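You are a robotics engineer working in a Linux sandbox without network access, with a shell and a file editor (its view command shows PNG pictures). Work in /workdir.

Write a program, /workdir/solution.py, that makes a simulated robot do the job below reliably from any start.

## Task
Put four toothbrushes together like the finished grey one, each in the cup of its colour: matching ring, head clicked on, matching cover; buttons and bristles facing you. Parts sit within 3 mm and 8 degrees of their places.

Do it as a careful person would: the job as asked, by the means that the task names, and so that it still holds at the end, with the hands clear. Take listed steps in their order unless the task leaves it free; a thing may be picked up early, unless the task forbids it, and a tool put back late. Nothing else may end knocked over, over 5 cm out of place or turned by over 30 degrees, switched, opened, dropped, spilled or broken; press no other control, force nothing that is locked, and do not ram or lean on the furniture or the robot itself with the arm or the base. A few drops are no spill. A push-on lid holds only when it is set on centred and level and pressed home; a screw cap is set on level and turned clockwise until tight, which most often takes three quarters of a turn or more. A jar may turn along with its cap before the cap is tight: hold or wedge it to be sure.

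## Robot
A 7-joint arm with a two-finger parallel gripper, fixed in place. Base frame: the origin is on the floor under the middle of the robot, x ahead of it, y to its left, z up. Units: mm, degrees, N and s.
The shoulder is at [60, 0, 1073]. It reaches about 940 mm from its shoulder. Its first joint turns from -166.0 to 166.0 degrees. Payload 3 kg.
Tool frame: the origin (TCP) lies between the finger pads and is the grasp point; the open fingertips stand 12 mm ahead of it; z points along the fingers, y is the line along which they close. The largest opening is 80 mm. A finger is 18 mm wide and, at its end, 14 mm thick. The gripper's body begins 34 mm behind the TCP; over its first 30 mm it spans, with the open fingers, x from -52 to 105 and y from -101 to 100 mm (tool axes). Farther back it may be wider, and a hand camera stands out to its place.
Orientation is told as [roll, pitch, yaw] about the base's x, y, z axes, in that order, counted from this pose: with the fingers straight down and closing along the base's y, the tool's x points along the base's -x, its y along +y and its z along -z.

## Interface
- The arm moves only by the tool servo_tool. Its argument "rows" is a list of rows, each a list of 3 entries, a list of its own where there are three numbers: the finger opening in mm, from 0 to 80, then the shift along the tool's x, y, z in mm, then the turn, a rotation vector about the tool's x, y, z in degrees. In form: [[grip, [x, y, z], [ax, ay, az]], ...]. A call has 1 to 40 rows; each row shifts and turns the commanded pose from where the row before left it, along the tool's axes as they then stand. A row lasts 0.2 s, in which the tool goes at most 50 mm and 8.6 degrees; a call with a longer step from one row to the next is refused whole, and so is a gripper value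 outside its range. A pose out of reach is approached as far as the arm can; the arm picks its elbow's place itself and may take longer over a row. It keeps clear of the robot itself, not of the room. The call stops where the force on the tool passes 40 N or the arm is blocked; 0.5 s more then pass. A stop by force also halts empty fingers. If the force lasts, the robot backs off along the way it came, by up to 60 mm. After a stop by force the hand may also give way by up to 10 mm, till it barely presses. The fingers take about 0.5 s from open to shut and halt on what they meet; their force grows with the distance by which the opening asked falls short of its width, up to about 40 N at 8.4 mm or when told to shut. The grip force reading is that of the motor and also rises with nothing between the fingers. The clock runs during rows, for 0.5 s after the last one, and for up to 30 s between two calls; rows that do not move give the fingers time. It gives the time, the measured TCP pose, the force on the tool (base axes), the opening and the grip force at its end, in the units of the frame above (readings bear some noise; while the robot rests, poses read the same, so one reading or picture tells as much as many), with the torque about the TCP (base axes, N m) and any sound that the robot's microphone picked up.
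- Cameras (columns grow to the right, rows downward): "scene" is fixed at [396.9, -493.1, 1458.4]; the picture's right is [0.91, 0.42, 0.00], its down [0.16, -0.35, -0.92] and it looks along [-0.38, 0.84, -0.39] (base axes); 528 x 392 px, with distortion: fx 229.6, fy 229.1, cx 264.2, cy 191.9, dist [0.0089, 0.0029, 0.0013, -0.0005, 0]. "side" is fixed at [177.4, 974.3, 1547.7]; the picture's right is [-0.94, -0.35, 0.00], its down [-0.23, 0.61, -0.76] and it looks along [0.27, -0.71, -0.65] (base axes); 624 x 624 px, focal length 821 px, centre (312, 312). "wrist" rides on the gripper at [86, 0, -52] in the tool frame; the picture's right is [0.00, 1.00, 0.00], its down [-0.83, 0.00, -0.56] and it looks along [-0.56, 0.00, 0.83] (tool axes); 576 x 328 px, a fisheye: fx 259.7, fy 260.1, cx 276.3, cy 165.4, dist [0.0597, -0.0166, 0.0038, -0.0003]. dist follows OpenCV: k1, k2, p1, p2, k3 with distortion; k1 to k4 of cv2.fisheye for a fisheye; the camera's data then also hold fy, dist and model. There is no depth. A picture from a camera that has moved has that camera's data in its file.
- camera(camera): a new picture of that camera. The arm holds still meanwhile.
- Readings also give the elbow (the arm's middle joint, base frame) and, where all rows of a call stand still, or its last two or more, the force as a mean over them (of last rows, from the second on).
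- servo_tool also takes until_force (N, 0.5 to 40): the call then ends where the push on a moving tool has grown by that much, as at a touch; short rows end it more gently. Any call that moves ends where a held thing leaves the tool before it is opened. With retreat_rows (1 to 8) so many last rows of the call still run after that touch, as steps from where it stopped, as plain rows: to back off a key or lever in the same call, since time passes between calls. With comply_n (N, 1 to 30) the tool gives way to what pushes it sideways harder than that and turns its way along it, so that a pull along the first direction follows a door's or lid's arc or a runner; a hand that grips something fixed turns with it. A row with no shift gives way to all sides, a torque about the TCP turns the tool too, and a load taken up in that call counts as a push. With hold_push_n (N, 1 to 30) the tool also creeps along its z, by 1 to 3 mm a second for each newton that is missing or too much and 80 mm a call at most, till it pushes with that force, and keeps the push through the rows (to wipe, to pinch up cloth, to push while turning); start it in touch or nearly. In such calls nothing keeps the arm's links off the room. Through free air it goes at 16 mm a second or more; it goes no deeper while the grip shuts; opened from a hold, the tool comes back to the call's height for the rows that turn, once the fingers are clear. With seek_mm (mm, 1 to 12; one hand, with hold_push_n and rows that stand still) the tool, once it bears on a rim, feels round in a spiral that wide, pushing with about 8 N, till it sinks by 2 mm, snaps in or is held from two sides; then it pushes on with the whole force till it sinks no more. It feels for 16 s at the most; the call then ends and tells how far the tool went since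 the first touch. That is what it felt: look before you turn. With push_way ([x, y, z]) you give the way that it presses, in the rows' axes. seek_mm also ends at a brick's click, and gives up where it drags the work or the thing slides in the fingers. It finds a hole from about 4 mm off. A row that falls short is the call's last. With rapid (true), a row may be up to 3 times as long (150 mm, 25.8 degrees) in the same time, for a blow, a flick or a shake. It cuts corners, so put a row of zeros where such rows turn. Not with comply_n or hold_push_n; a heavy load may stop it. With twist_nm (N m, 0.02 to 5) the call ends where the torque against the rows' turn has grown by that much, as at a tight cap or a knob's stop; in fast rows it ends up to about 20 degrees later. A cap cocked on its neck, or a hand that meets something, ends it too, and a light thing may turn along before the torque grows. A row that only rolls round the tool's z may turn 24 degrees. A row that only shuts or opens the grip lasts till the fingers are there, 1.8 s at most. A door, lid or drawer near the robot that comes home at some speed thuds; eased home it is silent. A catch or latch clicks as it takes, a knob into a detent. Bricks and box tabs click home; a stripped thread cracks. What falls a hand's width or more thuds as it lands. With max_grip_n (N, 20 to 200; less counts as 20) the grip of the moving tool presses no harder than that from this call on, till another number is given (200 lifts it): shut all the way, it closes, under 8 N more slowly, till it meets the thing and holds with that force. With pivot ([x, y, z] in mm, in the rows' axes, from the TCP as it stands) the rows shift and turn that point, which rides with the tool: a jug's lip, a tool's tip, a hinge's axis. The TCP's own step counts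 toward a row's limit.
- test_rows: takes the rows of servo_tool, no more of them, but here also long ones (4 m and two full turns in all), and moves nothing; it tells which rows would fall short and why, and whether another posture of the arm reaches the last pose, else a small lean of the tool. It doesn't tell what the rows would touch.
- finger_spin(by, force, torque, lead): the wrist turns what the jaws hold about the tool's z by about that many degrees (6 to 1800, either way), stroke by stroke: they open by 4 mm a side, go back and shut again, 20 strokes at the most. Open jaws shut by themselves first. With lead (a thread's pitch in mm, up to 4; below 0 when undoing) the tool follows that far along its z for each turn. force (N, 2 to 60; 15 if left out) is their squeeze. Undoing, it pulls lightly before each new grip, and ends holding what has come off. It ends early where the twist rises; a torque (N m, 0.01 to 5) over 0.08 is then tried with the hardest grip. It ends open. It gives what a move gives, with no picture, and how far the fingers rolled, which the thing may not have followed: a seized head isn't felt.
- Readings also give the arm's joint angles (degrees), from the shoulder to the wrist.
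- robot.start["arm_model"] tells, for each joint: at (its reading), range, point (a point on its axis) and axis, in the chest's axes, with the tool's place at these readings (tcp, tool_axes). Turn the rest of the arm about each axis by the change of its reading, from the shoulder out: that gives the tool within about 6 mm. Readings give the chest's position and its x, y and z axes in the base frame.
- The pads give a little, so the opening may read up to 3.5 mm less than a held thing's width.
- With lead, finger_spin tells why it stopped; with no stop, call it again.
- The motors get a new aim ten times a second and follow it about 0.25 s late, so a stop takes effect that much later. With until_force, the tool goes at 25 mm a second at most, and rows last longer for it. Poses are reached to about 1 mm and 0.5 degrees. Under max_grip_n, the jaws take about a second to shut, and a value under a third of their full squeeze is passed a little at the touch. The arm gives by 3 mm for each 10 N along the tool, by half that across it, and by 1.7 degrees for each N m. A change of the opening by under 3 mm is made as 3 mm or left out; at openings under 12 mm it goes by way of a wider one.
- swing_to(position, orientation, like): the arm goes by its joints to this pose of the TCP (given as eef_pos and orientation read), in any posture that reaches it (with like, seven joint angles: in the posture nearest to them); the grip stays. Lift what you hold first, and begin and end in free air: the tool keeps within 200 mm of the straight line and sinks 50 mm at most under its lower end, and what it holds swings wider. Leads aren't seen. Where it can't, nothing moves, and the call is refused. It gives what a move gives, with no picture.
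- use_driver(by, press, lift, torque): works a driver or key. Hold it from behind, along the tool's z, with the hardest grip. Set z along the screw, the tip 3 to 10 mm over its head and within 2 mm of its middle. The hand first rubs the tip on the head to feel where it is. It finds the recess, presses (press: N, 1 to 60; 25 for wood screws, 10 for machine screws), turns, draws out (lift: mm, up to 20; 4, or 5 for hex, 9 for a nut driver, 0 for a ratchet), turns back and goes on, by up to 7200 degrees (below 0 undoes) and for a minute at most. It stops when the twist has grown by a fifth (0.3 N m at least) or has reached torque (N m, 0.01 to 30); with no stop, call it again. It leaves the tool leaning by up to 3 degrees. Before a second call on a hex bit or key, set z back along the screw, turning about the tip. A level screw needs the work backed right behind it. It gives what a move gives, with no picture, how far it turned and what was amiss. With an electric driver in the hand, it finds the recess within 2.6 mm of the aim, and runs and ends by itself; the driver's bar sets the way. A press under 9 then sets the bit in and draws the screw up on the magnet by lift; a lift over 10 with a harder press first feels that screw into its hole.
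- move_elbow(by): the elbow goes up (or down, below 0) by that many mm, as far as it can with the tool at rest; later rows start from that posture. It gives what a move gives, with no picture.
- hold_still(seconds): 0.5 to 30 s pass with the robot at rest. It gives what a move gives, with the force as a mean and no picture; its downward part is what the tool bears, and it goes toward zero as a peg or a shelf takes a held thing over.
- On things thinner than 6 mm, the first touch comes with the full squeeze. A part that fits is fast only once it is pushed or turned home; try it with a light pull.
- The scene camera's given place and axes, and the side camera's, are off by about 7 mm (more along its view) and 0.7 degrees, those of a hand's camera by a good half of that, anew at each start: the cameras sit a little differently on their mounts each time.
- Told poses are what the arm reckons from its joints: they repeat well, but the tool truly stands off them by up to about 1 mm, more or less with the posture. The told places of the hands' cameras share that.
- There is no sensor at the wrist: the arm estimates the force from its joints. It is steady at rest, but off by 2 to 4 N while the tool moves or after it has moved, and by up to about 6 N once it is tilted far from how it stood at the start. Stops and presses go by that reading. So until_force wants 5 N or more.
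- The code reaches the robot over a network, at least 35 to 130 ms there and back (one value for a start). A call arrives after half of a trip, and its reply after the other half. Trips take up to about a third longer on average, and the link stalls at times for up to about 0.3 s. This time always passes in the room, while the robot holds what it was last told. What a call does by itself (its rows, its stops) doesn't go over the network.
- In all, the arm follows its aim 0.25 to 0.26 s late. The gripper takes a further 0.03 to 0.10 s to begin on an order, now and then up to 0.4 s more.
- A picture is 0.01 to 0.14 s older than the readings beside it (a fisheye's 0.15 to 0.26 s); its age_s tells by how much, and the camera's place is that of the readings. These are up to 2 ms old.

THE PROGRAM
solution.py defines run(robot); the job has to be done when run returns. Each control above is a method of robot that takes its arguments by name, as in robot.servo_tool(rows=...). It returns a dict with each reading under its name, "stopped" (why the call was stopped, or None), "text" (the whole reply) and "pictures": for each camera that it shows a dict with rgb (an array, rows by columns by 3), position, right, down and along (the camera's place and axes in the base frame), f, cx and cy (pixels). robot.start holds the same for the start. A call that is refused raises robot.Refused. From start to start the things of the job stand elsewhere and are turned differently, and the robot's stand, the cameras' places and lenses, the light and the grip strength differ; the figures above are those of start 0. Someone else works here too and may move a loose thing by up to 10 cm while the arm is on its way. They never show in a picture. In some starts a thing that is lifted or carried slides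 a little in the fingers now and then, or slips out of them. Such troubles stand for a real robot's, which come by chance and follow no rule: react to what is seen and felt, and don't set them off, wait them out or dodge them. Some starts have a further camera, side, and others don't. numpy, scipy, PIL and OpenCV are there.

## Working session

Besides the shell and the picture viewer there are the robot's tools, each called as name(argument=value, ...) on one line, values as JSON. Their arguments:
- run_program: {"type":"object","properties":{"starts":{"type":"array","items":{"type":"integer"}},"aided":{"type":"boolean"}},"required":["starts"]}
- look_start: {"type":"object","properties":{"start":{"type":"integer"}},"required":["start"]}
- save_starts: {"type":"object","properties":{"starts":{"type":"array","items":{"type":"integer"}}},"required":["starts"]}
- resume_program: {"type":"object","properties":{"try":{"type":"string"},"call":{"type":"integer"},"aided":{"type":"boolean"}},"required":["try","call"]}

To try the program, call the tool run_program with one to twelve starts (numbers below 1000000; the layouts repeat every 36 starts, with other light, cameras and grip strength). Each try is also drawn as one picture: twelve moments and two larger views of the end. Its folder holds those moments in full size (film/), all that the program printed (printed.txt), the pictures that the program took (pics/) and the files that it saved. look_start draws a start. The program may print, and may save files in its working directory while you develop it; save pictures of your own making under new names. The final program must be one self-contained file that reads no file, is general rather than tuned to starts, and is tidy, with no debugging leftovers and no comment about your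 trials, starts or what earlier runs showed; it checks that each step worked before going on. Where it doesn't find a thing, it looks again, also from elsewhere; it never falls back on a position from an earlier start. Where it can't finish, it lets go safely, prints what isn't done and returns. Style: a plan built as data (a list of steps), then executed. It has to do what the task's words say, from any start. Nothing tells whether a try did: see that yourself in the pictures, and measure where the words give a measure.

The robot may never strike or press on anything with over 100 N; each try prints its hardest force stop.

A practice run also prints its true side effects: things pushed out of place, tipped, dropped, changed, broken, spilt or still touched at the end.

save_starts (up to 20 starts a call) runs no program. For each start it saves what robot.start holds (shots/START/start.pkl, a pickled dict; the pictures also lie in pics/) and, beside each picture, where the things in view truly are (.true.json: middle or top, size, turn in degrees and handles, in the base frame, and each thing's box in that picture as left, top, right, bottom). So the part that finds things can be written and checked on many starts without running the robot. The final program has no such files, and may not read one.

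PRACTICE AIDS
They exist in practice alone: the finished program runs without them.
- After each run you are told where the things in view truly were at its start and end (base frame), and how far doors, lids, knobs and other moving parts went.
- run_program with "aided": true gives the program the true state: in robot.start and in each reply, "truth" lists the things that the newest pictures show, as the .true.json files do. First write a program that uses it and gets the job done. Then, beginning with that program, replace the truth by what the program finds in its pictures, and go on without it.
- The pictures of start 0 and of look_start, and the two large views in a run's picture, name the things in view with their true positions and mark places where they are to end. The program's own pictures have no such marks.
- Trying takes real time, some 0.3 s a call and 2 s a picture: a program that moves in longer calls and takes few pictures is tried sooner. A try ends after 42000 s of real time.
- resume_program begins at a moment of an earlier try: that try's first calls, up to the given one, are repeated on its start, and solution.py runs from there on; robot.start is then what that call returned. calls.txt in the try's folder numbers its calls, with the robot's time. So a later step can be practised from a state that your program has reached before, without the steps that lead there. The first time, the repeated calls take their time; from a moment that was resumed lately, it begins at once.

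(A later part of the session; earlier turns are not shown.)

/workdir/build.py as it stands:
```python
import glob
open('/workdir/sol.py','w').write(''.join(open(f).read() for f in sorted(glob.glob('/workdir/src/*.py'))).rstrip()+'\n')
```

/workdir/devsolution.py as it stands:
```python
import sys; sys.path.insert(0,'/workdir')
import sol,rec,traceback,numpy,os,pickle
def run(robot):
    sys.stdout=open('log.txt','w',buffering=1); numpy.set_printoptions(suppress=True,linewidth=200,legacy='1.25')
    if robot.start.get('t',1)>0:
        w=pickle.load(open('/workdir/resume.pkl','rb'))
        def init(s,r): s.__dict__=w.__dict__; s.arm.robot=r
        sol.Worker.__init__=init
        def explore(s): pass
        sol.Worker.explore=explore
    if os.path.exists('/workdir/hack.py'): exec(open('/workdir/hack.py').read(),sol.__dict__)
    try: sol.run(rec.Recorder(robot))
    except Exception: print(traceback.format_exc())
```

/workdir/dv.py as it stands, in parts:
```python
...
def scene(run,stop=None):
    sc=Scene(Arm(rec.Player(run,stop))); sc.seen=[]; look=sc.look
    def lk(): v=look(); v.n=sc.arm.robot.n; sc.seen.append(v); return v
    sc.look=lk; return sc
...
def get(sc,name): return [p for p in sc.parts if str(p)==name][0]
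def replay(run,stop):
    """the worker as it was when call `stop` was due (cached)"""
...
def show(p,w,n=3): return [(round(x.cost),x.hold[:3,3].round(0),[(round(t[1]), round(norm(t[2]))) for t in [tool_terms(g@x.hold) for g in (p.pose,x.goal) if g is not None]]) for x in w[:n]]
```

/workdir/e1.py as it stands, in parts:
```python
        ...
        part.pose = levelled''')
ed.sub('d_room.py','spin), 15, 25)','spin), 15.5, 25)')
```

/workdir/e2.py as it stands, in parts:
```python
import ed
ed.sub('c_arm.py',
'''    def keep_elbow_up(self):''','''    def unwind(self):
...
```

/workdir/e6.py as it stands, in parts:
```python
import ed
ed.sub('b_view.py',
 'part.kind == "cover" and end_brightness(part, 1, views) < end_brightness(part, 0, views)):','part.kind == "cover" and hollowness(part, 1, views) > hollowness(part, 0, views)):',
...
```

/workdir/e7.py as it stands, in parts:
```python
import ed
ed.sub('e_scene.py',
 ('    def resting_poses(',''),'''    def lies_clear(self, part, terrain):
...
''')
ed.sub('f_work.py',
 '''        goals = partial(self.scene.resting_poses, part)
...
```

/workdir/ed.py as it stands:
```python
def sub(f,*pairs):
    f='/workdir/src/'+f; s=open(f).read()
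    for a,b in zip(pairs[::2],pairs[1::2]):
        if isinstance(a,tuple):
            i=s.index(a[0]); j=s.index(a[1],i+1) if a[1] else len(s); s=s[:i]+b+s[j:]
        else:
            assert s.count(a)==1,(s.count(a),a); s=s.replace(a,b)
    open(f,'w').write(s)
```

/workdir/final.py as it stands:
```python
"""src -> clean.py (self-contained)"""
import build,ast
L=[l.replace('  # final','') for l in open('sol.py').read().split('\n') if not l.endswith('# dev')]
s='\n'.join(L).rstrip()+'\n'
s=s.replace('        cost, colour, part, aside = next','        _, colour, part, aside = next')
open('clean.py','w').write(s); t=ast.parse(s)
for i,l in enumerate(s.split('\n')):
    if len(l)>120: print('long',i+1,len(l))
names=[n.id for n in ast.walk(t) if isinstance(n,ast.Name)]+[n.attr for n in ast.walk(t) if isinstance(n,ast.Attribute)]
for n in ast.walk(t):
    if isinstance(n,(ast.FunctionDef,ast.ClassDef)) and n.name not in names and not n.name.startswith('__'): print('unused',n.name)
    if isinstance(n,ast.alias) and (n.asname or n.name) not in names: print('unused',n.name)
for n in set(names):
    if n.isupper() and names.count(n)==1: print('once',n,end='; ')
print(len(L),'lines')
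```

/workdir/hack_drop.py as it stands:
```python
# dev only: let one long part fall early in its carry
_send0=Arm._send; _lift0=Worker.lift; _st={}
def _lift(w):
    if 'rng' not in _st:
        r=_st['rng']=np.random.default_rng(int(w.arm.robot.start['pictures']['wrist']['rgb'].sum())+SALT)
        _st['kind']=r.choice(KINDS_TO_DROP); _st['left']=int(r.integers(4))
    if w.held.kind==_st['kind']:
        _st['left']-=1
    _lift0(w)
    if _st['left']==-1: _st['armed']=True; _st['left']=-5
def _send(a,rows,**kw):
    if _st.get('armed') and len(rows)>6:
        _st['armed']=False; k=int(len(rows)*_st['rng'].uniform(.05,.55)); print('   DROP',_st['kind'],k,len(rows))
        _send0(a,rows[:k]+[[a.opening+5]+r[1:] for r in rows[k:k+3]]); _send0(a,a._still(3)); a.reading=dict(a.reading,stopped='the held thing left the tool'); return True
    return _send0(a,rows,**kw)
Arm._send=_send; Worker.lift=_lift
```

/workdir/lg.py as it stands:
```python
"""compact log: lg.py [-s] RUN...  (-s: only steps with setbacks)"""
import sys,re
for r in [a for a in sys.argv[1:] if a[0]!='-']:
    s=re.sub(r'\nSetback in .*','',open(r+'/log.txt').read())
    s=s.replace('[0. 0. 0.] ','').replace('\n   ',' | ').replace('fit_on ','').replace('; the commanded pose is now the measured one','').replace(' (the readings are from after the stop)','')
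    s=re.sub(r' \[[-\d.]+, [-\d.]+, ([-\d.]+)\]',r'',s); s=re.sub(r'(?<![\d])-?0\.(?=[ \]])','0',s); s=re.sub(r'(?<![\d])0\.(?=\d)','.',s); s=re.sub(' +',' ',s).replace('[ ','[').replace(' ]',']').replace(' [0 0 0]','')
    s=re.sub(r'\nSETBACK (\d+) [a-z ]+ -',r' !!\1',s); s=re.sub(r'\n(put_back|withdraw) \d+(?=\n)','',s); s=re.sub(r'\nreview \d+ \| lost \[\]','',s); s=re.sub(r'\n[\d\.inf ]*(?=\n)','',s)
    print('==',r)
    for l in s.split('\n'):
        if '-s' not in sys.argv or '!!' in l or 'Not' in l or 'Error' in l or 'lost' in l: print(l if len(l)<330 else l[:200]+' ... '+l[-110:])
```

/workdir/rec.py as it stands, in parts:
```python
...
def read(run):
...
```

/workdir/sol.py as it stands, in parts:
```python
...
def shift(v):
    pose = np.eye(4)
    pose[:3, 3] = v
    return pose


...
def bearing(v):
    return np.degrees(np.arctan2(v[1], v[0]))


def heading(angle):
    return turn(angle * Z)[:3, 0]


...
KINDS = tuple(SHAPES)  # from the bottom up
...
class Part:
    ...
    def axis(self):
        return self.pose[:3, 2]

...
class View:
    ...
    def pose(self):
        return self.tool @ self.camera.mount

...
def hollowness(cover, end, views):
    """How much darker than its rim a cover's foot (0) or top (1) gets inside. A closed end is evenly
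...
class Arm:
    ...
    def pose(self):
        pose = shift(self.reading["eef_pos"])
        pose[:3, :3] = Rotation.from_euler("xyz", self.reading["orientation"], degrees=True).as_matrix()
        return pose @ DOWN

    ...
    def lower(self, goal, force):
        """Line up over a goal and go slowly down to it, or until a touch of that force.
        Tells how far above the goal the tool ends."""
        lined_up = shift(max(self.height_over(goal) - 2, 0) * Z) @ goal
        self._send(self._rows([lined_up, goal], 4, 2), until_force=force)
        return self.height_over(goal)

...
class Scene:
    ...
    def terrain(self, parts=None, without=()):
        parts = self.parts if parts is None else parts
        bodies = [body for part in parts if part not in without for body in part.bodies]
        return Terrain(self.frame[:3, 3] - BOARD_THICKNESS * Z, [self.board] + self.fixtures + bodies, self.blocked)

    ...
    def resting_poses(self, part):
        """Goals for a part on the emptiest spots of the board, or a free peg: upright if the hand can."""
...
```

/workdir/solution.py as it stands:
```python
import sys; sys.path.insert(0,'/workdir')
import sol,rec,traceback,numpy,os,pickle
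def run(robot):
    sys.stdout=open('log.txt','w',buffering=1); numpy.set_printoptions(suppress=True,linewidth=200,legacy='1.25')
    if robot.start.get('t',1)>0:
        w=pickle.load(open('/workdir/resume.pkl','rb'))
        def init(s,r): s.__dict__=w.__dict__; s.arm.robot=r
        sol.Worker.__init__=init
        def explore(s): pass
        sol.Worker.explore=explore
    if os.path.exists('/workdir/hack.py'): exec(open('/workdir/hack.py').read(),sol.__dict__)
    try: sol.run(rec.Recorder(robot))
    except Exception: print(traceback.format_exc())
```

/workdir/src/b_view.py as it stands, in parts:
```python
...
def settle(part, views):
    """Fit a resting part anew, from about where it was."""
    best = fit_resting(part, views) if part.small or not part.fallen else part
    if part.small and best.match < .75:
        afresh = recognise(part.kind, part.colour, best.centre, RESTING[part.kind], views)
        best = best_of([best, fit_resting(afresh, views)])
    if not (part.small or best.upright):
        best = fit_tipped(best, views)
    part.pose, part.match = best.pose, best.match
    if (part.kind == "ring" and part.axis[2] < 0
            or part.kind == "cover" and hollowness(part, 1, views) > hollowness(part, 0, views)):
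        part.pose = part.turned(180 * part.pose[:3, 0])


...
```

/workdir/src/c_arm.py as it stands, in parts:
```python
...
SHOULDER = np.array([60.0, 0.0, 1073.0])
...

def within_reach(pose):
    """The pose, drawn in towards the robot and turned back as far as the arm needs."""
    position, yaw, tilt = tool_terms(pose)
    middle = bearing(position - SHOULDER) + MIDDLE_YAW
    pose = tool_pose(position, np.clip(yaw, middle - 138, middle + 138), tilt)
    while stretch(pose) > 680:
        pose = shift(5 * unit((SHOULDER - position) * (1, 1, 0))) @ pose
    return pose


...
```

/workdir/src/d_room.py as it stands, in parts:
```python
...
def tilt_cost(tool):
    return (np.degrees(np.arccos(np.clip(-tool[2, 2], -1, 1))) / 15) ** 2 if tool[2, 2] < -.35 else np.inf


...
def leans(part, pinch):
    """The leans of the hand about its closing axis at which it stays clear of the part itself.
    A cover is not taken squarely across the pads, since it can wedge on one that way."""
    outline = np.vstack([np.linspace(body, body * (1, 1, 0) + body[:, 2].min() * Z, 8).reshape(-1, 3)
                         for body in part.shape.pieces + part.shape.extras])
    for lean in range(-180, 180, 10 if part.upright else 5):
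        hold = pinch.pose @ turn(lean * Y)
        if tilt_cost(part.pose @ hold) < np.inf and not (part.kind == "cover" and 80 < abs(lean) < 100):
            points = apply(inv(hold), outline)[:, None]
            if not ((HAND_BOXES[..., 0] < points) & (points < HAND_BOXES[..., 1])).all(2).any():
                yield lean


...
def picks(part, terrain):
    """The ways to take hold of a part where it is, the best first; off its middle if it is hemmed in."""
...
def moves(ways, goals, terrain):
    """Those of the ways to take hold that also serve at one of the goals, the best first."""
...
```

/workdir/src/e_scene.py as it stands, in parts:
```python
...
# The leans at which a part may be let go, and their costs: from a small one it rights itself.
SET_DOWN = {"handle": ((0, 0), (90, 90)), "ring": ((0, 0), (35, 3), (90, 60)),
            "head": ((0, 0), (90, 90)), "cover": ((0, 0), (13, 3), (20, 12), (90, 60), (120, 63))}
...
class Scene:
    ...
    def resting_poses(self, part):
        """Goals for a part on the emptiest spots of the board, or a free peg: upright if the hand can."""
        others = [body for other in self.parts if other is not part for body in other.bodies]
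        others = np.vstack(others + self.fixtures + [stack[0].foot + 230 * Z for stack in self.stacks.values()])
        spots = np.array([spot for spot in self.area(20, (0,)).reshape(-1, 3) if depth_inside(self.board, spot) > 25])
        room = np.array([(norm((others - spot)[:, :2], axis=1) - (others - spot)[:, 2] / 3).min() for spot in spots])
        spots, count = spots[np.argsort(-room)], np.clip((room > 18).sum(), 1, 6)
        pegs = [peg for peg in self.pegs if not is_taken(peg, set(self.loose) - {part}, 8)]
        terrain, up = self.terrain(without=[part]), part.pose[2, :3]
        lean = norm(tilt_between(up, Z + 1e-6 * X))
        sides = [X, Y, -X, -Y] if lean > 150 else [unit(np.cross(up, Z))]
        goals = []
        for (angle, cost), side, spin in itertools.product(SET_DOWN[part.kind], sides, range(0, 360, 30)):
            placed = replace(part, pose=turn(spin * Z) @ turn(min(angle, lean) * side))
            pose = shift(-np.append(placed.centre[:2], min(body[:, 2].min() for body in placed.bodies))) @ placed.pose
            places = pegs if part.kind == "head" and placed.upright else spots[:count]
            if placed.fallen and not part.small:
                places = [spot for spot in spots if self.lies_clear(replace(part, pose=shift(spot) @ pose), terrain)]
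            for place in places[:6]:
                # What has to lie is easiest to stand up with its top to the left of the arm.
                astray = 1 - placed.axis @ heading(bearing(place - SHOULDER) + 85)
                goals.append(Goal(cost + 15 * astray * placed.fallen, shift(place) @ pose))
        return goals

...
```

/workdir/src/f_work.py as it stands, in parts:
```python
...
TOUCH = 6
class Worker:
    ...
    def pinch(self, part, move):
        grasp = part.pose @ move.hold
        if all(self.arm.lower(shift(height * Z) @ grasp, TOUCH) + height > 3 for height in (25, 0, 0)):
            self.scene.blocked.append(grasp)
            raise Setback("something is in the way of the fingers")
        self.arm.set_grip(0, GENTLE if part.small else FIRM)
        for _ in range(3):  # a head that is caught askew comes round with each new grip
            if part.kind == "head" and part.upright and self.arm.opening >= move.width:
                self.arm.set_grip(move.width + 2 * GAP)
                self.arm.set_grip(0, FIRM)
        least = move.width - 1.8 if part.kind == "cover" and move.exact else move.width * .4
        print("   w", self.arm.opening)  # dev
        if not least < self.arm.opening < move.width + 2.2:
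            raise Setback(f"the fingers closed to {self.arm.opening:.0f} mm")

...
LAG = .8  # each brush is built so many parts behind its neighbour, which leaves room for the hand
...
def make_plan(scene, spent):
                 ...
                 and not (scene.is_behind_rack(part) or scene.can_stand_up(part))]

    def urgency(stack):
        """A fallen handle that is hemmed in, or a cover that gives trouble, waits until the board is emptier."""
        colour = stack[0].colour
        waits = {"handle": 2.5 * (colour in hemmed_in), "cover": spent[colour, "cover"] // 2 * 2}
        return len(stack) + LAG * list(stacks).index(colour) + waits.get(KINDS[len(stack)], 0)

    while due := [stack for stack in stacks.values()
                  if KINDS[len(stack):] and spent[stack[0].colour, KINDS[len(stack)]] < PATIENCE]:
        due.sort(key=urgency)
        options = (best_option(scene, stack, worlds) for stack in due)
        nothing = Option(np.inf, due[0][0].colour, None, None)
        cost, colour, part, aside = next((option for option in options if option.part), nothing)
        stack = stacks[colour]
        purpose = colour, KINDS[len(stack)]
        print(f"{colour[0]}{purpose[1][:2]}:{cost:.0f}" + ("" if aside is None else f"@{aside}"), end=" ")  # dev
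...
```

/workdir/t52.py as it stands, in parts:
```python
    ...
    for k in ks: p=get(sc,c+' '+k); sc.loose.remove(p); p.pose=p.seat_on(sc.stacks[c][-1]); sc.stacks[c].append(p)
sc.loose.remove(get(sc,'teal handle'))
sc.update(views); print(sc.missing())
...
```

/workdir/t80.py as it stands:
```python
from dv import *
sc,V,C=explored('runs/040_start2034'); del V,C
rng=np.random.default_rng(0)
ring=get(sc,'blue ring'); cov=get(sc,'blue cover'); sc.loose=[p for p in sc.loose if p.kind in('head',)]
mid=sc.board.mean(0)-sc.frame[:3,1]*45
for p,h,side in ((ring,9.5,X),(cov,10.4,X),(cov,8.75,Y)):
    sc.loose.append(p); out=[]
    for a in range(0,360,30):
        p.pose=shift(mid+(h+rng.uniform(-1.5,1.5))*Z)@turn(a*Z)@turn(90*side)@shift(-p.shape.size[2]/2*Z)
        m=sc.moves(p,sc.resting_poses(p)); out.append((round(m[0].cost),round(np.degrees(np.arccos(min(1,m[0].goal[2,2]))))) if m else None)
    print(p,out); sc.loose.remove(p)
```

```bash
cd /workdir && cat > e8.py <<'E'
import ed
ed.sub('b_view.py','''    if (part.kind == "ring" and part.axis[2] < 0
''','''    if (part.kind == "ring" and part.axis @ (Z + leftward(part.foot) / 5) < 0  # its ends are alike
''')
ed.sub('c_arm.py','def within_reach(pose):','''def leftward(place):
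    """What lies at a place is easiest for the arm to stand up with its top pointing this way."""
    return heading(bearing(place - SHOULDER) + 85)


def within_reach(pose):''')
ed.sub('e_scene.py','''                # What has to lie is easiest to stand up with its top to the left of the arm.
                astray = 1 - placed.axis @ heading(bearing(place - SHOULDER) + 85)
''','''                astray = 1 - placed.axis @ leftward(place)
''','"ring": ((0, 0), (35, 3), (90, 60)),','"ring": ((0, 0), (35, 3), (48, 10), (90, 60)),')
E
python e8.py; sed -i 's/for p,h,side in .*/for p,h,side in ((ring,9.5,X),(ring,9.5,X)):/' t80.py; python t80.py; python lg.py runs/043_start2031 | sed -n 4,9p | cut -c1-200; python tl.py runs/043_start2047 44 52 | cut -c1-130; cat > t81.py <<'E'
import rec,cv2,numpy as np
ims=[]
for r,ns in (('2029',(333,337,341)),('2034',(208,212,214)),('2049',(66,74,76))):
    C=rec.read('runs/043_start'+r)
    ims.append(np.hstack([C[n if C[n][0]=='camera' else n+1][2]['pictures']['wrist']['rgb'] for n in ns])); del C
cv2.imwrite('v/s.png',np.vstack(ims)[...,::-1])
E
python t81.py
```

```text
blue ring [(55, 48), (124, 90), (124, 90), (63, 48), (40, 48), (45, 48), (80, 90), (117, 90), (117, 90), (27, 35), (25, 35), (46, 48)]
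blue ring [(55, 48), (124, 90), (124, 90), (63, 48), (40, 48), (45, 48), (80, 90), (117, 90), (117, 90), (27, 35), (25, 35), (46, 48)]
bha:42 yha:27 bri:14 pha:27 yri:38@4 bhe:8 tha:27 pri:8 yhe:6 bco:7 tri:8 phe:6 yco:11 the:6 pco:6 tco:29@1 
blue handle blue 39 | grasp 42 134 [(1, 10), (0, 10)] | w 21.6 | slid 4.3 | DROP handle 1 11 !!54 it slid in the fingers
bha:42 yha:27 bri:14 pha:27 yri:37@4 bhe:8 tha:27 pri:8 yhe:6 bco:7 tri:8 phe:6 yco:11 the:6 pco:6 tco:29@1 
blue handle blue 83 | grasp 42 134 [(1, 10), (0, 10)] | w 21.6 | slid 4.3 !!96 it slid in the fingers
bha:42 yha:27 bri:14 pha:27 yri:40@4 bhe:8 tha:27 pri:8 yhe:6 bco:7 tri:8 phe:6 yco:11 the:6 pco:6 tco:29@1 
blue handle blue 125 | grasp 42 134 [(1, 10), (0, 10)] | w 21.6 | short -.2 | seen .71 [.5 -.5 -.6]
44 camera 
45 servo 9 6 t 97.9 [507.4, 536.9, 1026.7] [0.2, -10.3, -0.1] F [-0.7, 0.0, 1.6] w 35.1 0.1  
46 servo 9 6 t 100.3 [506.7, 537.0, 1001.5] [-0.1, -9.6, 0.5] F [-1.2, 1.6, -0.5] w 35.1 0.0  
47 servo 4  t 102.2 [506.7, 537.1, 1001.5] [0.0, -9.6, 0.4] F [-1.1, 1.7, -0.3] w 21.6 35.0  
48 servo 9  t 104.6 [507.0, 536.9, 1051.5] [-0.1, -9.6, 0.5] F [-0.6, 1.9, -1.2] w 4.5 35.3  
49 servo 11 6 t 107.4 [507.0, 537.4, 1024.6] [0.2, -10.3, -0.1] F [-1.0, 2.5, -0.4] w 4.5 34.8 stopped in row 11: the force on the
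50 servo 4  t 109.0 [507.1, 537.4, 1024.6] [0.2, -10.3, -0.1] F [-1.0, 2.6, -0.4] w 16.5 0.0  
51 servo 8  t 111.3 [506.9, 537.0, 1074.0] [0.2, -10.3, -0.1] F [0.3, 0.6, -0.6] w 16.5 0.0  
52 servo 4  t 112.7 [506.9, 537.0, 1074.0] [0.2, -10.3, -0.1] F [0.3, 0.5, -0.6] w 16.5 0.1  
```

View /workdir/v/s.png

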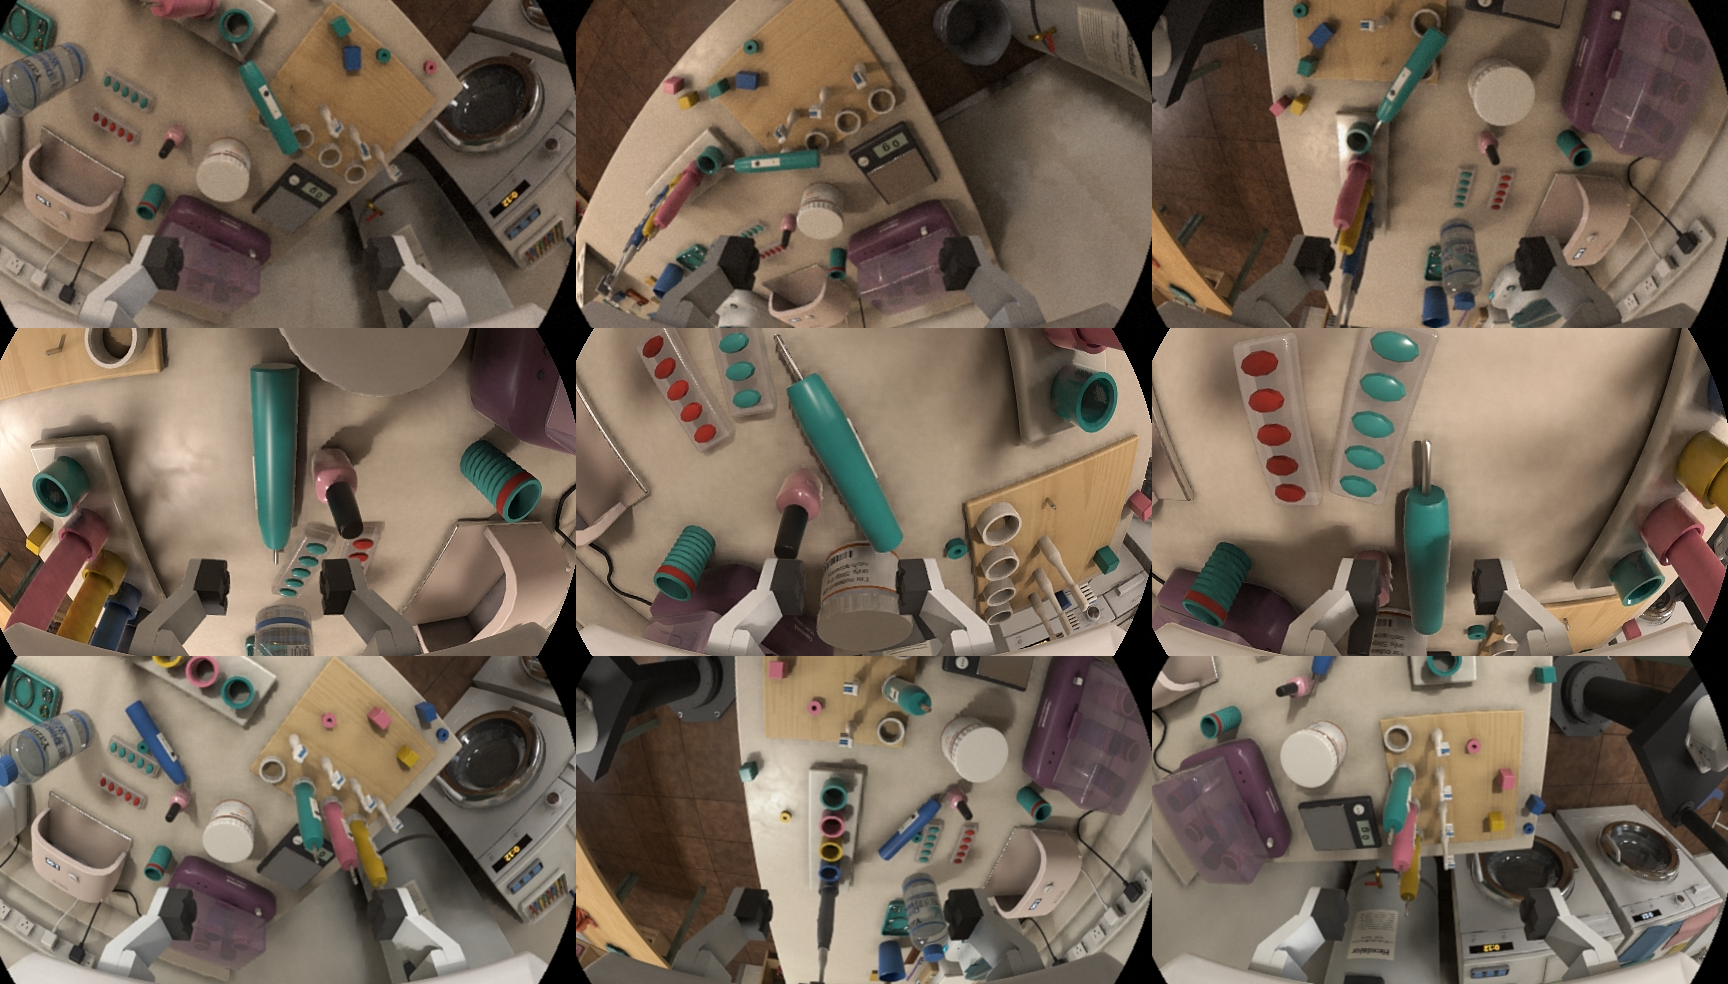

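```bash
cd /workdir && python tl.py runs/043_start2034 213 217 | cut -c1-130; cp -r src /tmp/src_new && rm -rf src && cp -r bak/src042 src && (echo "SALT=7; KINDS_TO_DROP=['handle']"; cat hack_drop.py) > hack.py && cat > t82.py <<'E'
from dv import *
import io,contextlib
with contextlib.redirect_stdout(io.StringIO()): w=replay(sys.argv[1],int(sys.argv[2]))
print([str(p) for p in w.scene.loose if p.fallen])
E
export OMP_NUM_THREADS=1; python t82.py runs/043_start2029 351; python t82.py runs/043_start2034 206;  python t82.py runs/043_start2046 190; rm hack.py; rm -rf src; mv /tmp/src_new src
cat > e9.py <<'E'
import ed
ed.sub('d_room.py','if tool[2, 2] < -.35 else np.inf','if tool[2, 2] < .05 else np.inf',
 '''        if tilt_cost(part.pose @ hold) < np.inf and not''','''        if (part.pose @ hold)[2, 2] < -.35 and not''')
ed.sub('f_work.py','''        if all(self.arm.lower(shift(height * Z) @ grasp, TOUCH) + height > 3 for height in (25, 0, 0)):
''','''        slack = 8 if part.kind == "handle" and part.fallen else 3
        if all(self.arm.lower(shift(height * Z) @ grasp, TOUCH) + height > slack for height in (25, 0, 0)):
''',
('    def urgency(stack):','    while due'),'''    def urgency(stack):
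        """A fallen handle that is hemmed in, or a part that gives trouble, waits until the board is emptier."""
        colour, kind = stack[0].colour, KINDS[len(stack)]
        troubles = spent[colour, kind] // (2 if kind == "cover" else 4)
        return len(stack) + LAG * list(stacks).index(colour) + 2 * troubles + 2.5 * (colour in hemmed_in)

''')
E
python e9.py; cat > t83.py <<'E'
from dv import *
for run,n in (('runs/043_start2029',351),('runs/043_start2034',206),('runs/043_start2046',190)):
    w=replay(run,n); sc=w.scene; p=get(sc,'teal handle'); t=time.time()
    g=sc.resting_poses(p); print(len(g),sum(x.pose[2,2]<.5 for x in g),show(p,picks(p,sc.terrain(without=[p])),2),'\n  ',show(p,sc.moves(p,g)),round(time.time()-t,1))
E
python t83.py
```

```text
213 servo 12  t 415.4 [680.7, 430.3, 922.5] [0.0, -1.8, 137.7] F [0.1, 1.1, 0.6] w 39.2 0.0  
214 camera 
215 servo 9 6 t 418.0 [681.1, 431.0, 897.6] [0.0, -1.8, 137.7] F [0.1, 0.4, -0.8] w 39.2 0.0  
216 servo 9 6 t 420.0 [681.4, 430.4, 884.8] [-0.1, -1.3, 137.2] F [-0.2, 1.3, 0.4] w 39.0 0.0 stopped in row 7: the force on the t
217 servo 6 6 t 421.4 [681.1, 431.0, 884.5] [-0.4, -1.7, 137.2] F [0.1, 0.2, 0.6] w 39.2 0.0 stopped in row 4: the force on the to
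['blue cover', 'teal handle']
['teal handle']
[]
73 1 [(10, array([ 0., -1., 85.]), [(108, 6)]), (11, array([-0., -2., 85.]), [(108, 6)])] 
   [(45, array([-0., -1., 85.]), [(108, 11), (150, 80)]), (45, array([ 0., -1., 85.]), [(108, 6), (150, 85)]), (45, array([-0., -1., 85.]), [(108, 11), (180, 80)])] 0.7
85 13 [(59, array([  0.,  -2., 126.]), [(138, 1)]), (59, array([  0.,  -2., 126.]), [(138, 4)])] 
   [(98, array([  0.,  -2., 126.]), [(138, 1), (150, 90)]), (98, array([  0.,  -2., 126.]), [(138, 1), (150, 90)]), (98, array([  0.,  -2., 126.]), [(138, 1), (150, 90)])] 0.5Traceback (most recent call last):
  File "/workdir/t83.py", line 3, in <module>
    w=replay(run,n); sc=w.scene; p=get(sc,'teal handle'); t=time.time()
                                   ~~~^^^^^^^^^^^^^^^^^^
  File "/workdir/dv.py", line 44, in get
    def get(sc,name): return [p for p in sc.parts if str(p)==name][0]
                             ~~~~~~~~~~~~~~~~~~~~~~~~~~~~~~~~~~~~~^^^
IndexError: list index out of range
```

```bash
cd /workdir; ls hack.py 2>&1; diff -r bak/src042 src; cmp solution.py devsolution.py && echo wrapper; ls runs/043_start20{29,34,46}/*.pkl
```

```text
ls: cannot access 'hack.py': No such file or directory
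diff -r bak/src042/b_view.py src/b_view.py
378c378
<     if (part.kind == "ring" and part.axis[2] < 0
---
>     if (part.kind == "ring" and part.axis @ (Z + leftward(part.foot) / 5) < 0  # its ends are alike
diff -r bak/src042/c_arm.py src/c_arm.py
60a61,65
> def leftward(place):
>     """What lies at a place is easiest for the arm to stand up with its top pointing this way."""
>     return heading(bearing(place - SHOULDER) + 85)
> 
> 
diff -r bak/src042/d_room.py src/d_room.py
134c134
<     return (np.degrees(np.arccos(np.clip(-tool[2, 2], -1, 1))) / 15) ** 2 if tool[2, 2] < -.35 else np.inf
---
>     return (np.degrees(np.arccos(np.clip(-tool[2, 2], -1, 1))) / 15) ** 2 if tool[2, 2] < .05 else np.inf
154c154
<         if tilt_cost(part.pose @ hold) < np.inf and not (part.kind == "cover" and 80 < abs(lean) < 100):
---
>         if (part.pose @ hold)[2, 2] < -.35 and not (part.kind == "cover" and 80 < abs(lean) < 100):
diff -r bak/src042/e_scene.py src/e_scene.py
9c9
< SET_DOWN = {"handle": ((0, 0), (90, 90)), "ring": ((0, 0), (35, 3), (90, 60)),
---
> SET_DOWN = {"handle": ((0, 0), (90, 90)), "ring": ((0, 0), (35, 3), (48, 10), (90, 60)),
381,382c381
<                 # What has to lie is easiest to stand up with its top to the left of the arm.
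<                 astray = 1 - placed.axis @ heading(bearing(place - SHOULDER) + 85)
---
>                 astray = 1 - placed.axis @ leftward(place)
diff -r bak/src042/f_work.py src/f_work.py
127c127,128
<         if all(self.arm.lower(shift(height * Z) @ grasp, TOUCH) + height > 3 for height in (25, 0, 0)):
---
>         slack = 8 if part.kind == "handle" and part.fallen else 3
>         if all(self.arm.lower(shift(height * Z) @ grasp, TOUCH) + height > slack for height in (25, 0, 0)):
354,357c355,358
<         """A fallen handle that is hemmed in, or a cover that gives trouble, waits until the board is emptier."""
<         colour = stack[0].colour
<         waits = {"handle": 2.5 * (colour in hemmed_in), "cover": spent[colour, "cover"] // 2 * 2}
<         return len(stack) + LAG * list(stacks).index(colour) + waits.get(KINDS[len(stack)], 0)
---
>         """A fallen handle that is hemmed in, or a part that gives trouble, waits until the board is emptier."""
>         colour, kind = stack[0].colour, KINDS[len(stack)]
>         troubles = spent[colour, kind] // (2 if kind == "cover" else 4)
>         return len(stack) + LAG * list(stacks).index(colour) + 2 * troubles + 2.5 * (colour in hemmed_in)
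wrapper
runs/043_start2029/rec.pkl
runs/043_start2029/w351.pkl
runs/043_start2034/rec.pkl
runs/043_start2034/w206.pkl
runs/043_start2046/rec.pkl
runs/043_start2046/w190.pkl
```

```bash
cd /workdir && python - <<'E'
import ed
ed.sub('f_work.py','''        slack = 8 if part.kind == "handle" and part.fallen else 3
''','','+ height > slack for','+ height > 3 for')
E
python final.py; cp runs/043_start2029/w351.pkl resume.pkl
```

```text
unused run
once INTER_LINEAR; once MORPH_TOPHAT; once BORDER_REPLICATE; once MORPH_ELLIPSE; 1811 lines
```

resume_program(try="043_start2029", call=350, aided=true)

```text
start 2029: the program ran to its end; ended at 2161 s after 828 calls; force stops 0; side effects: tb ring yellow on the floor; picture: runs/044_start2029/film.png
truly, at the start (base frame, mm): toothbrush handle middle [504.0, 485.0, 950.0], turned -44.0 degrees; marker ring middle [380.0, 377.0, 872.0], turned -179.0 degrees; bristle cover middle [441.0, 333.0, 882.0], turned 27.0 degrees; toothbrush handle middle [463.0, 524.0, 950.0], turned -44.0 degrees; marker ring middle [302.0, 400.0, 864.0], turned 128.0 degrees; bristle cover middle [405.0, 299.0, 874.0], turned -42.0 degrees; toothbrush handle middle [423.0, 562.0, 950.0], turned -44.0 degrees; marker ring middle [545.0, 383.0, 864.0], turned -47.0 degrees; bristle cover middle [468.0, 278.0, 874.0], turned 17.0 degrees; toothbrush handle middle [544.0, 446.0, 950.0], turned -44.0 degrees; marker ring middle [543.0, 222.0, 864.0], turned 156.0 degrees; bristle cover middle [623.0, 365.0, 874.0], turned 129.0 degrees; brush head middle [385.0, 523.0, 910.0], turned -44.0 degrees; brush head middle [426.0, 484.0, 910.0], turned -44.0 degrees; brush head middle [466.0, 445.0, 910.0], turned -44.0 degrees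; brush head middle [507.0, 407.0, 910.0], turned -44.0 degrees
truly, at the end (base frame, mm): toothbrush handle middle [562.0, 315.0, 958.0], turned -45.0 degrees; marker ring middle [562.0, 315.0, 1015.0], turned -99.0 degrees; bristle cover middle [559.0, 312.0, 1092.0], turned 135.0 degrees; toothbrush handle middle [597.0, 279.0, 958.0], turned -43.0 degrees; marker ring middle [597.0, 279.0, 1015.0], turned 160.0 degrees; bristle cover middle [595.0, 276.0, 1092.0], turned 135.0 degrees; toothbrush handle middle [633.0, 245.0, 958.0], turned -44.0 degrees; marker ring middle [-38.0, -2409.0, 9.0], turned 146.0 degrees; bristle cover middle [468.0, 278.0, 874.0], turned 17.0 degrees; toothbrush handle middle [668.0, 208.0, 958.0], turned -45.0 degrees; marker ring middle [669.0, 208.0, 1015.0], turned 96.0 degrees; bristle cover middle [666.0, 206.0, 1092.0], turned 135.0 degrees; brush head middle [385.0, 523.0, 910.0], turned -45.0 degrees; brush head middle [560.0, 313.0, 1062.0], turned -45.0 degrees; brush head middle [595.0, 277.0, 1062.0], turned -45.0 degrees; brush head middle [667.0, 206.0, 1062.0], turned -45.0 degrees
```

```bash
cd /workdir && python lg.py runs/044* | grep -v "^yri:inf\|^review.*lost \[\]" | cut -c1-200
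```

```text
== runs/044_start2029

explore 0
tha:30@0 
set_aside teal handle 0 | grasp 45 85 [(107, 11), (150, 80)] | w 22.9 | short .6
tha:26 pri:9 bco:34@2 tri:8 phe:7 the:6 pco:16 tco:6 yri:inf 
teal handle teal 51 | grasp 26 116 [(99, 40), (120, 40)] | w 24.4 | slid 21.5 !!67 it slid in the fingers
tha:26 pri:9 bco:34@2 tri:8 phe:7 the:6 pco:11 tco:6 yri:inf 
teal handle teal 96 | grasp 26 116 [(93, 40), (120, 40)] | w 24.4 | short -.7 | seen .73 [-.3 -.8 -.2]
pink ring pink 115 | grasp 9 14 [(40, 0), (85, 0)] | w 18.1 | track .78 [-.2 .1 0] | short .2 | seen .53 [0 0 .2]
set_aside blue cover 132 | grasp 81 16 [(90, 10), (120, 10)] | w 20.0
blue cover blue 156 !!156 there is no room to grasp it
tri:9 phe:6 the:6 pco:12 bco:28@4 tco:6 yri:inf 
teal ring teal 186 | grasp 9 14 [(30, 0), (90, 0)] | w 17.4 | track .63 [-.5 -.1 0] | short .5 | seen .54 [.2 .2 .6]
square pink 203 | track .79 | spin 3.1
white head pink 205 | grasp 6 68 [(46, 0), (45, 0)] | w 11.8 !!214 the arm fell short (stopped in row 7: the held thing left the tool)
review 215 | lost ['blue cover']
phe:6 the:6 pco:14 bco:40@1 tco:6 yri:inf 
square pink 245 | track .79 [-.1 .2 0] | spin 2.2
white head pink 247 | grasp 6 68 [(46, 0), (45, 0)] | w 12.2 | track .63 [.2 -.1 0] | short 12.5 | short 6.9 | push 20 snap | seen .48 [.2 -.5 -.2]
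set_aside blue cover 266 | grasp 77 16 [(120, 10), (120, 10)] | w 20.0 !!281 the arm fell short (stopped in row 9: the held thing left the tool)
the:6 pco:14 bco:28@2 tco:6 yri:inf 
square teal 312 | elbow 71 42 | track .84 [-.2 .3 0] | spin -18.5 | w 22.2 | track .82 [.3 -.2 0] | spin 1.9
white head teal 325 | grasp 6 68 [(106, 0), (45, 0)] | w 12.2 | track .64 | short 6.3 | short 6.4 | push 20 snap | seen .44 [-.2 -.2 0]
pink cover pink 344 | grasp 14 23 [(85, 0), (45, 0)] | w 17.8 | short .4 | seen .92 [.3 0 .6] [0 0 1.]
set_aside blue cover 361 | grasp 34 16 [(98, 45), (90, 32)] | w 20.7
blue cover blue 385 | grasp 6 16 [(90, 0), (-45, 0)] | w 20.7 !!397 the arm fell short (stopped in row 8: the held thing left the tool)
tco:6 bco:6 yri:inf 
teal cover teal 428 | grasp 6 16 [(26, 0), (135, 0)] | w 20.7 | short -.2 | seen .97 [-.1 .1 0] [0 0 1.]
blue cover blue 445 | grasp 6 16 [(90, 0), (-45, 0)] | w 20.7 | short .1 | seen .9 [.2 .2 .2] [0 0 -1.]
inspect blue 821 | seen .96 [.2 .1 .4]
inspect yellow 823
inspect pink 823 | seen .99 [.3 0 .4]
inspect teal 825 | seen .94 [.2 .1 .5] [0 0 1.]
Not done: the yellow brush lacks its ring, head, cover.
```

```bash
cd /workdir && python final.py && cp clean.py solution.py && cp -r src bak/src045 && python -c "import solution" && grep -nc "# dev\|open(\|pickle\|truth" solution.py
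```

```text
unused run
once INTER_LINEAR; once BORDER_REPLICATE; once MORPH_ELLIPSE; once MORPH_TOPHAT; 1811 lines
0
```

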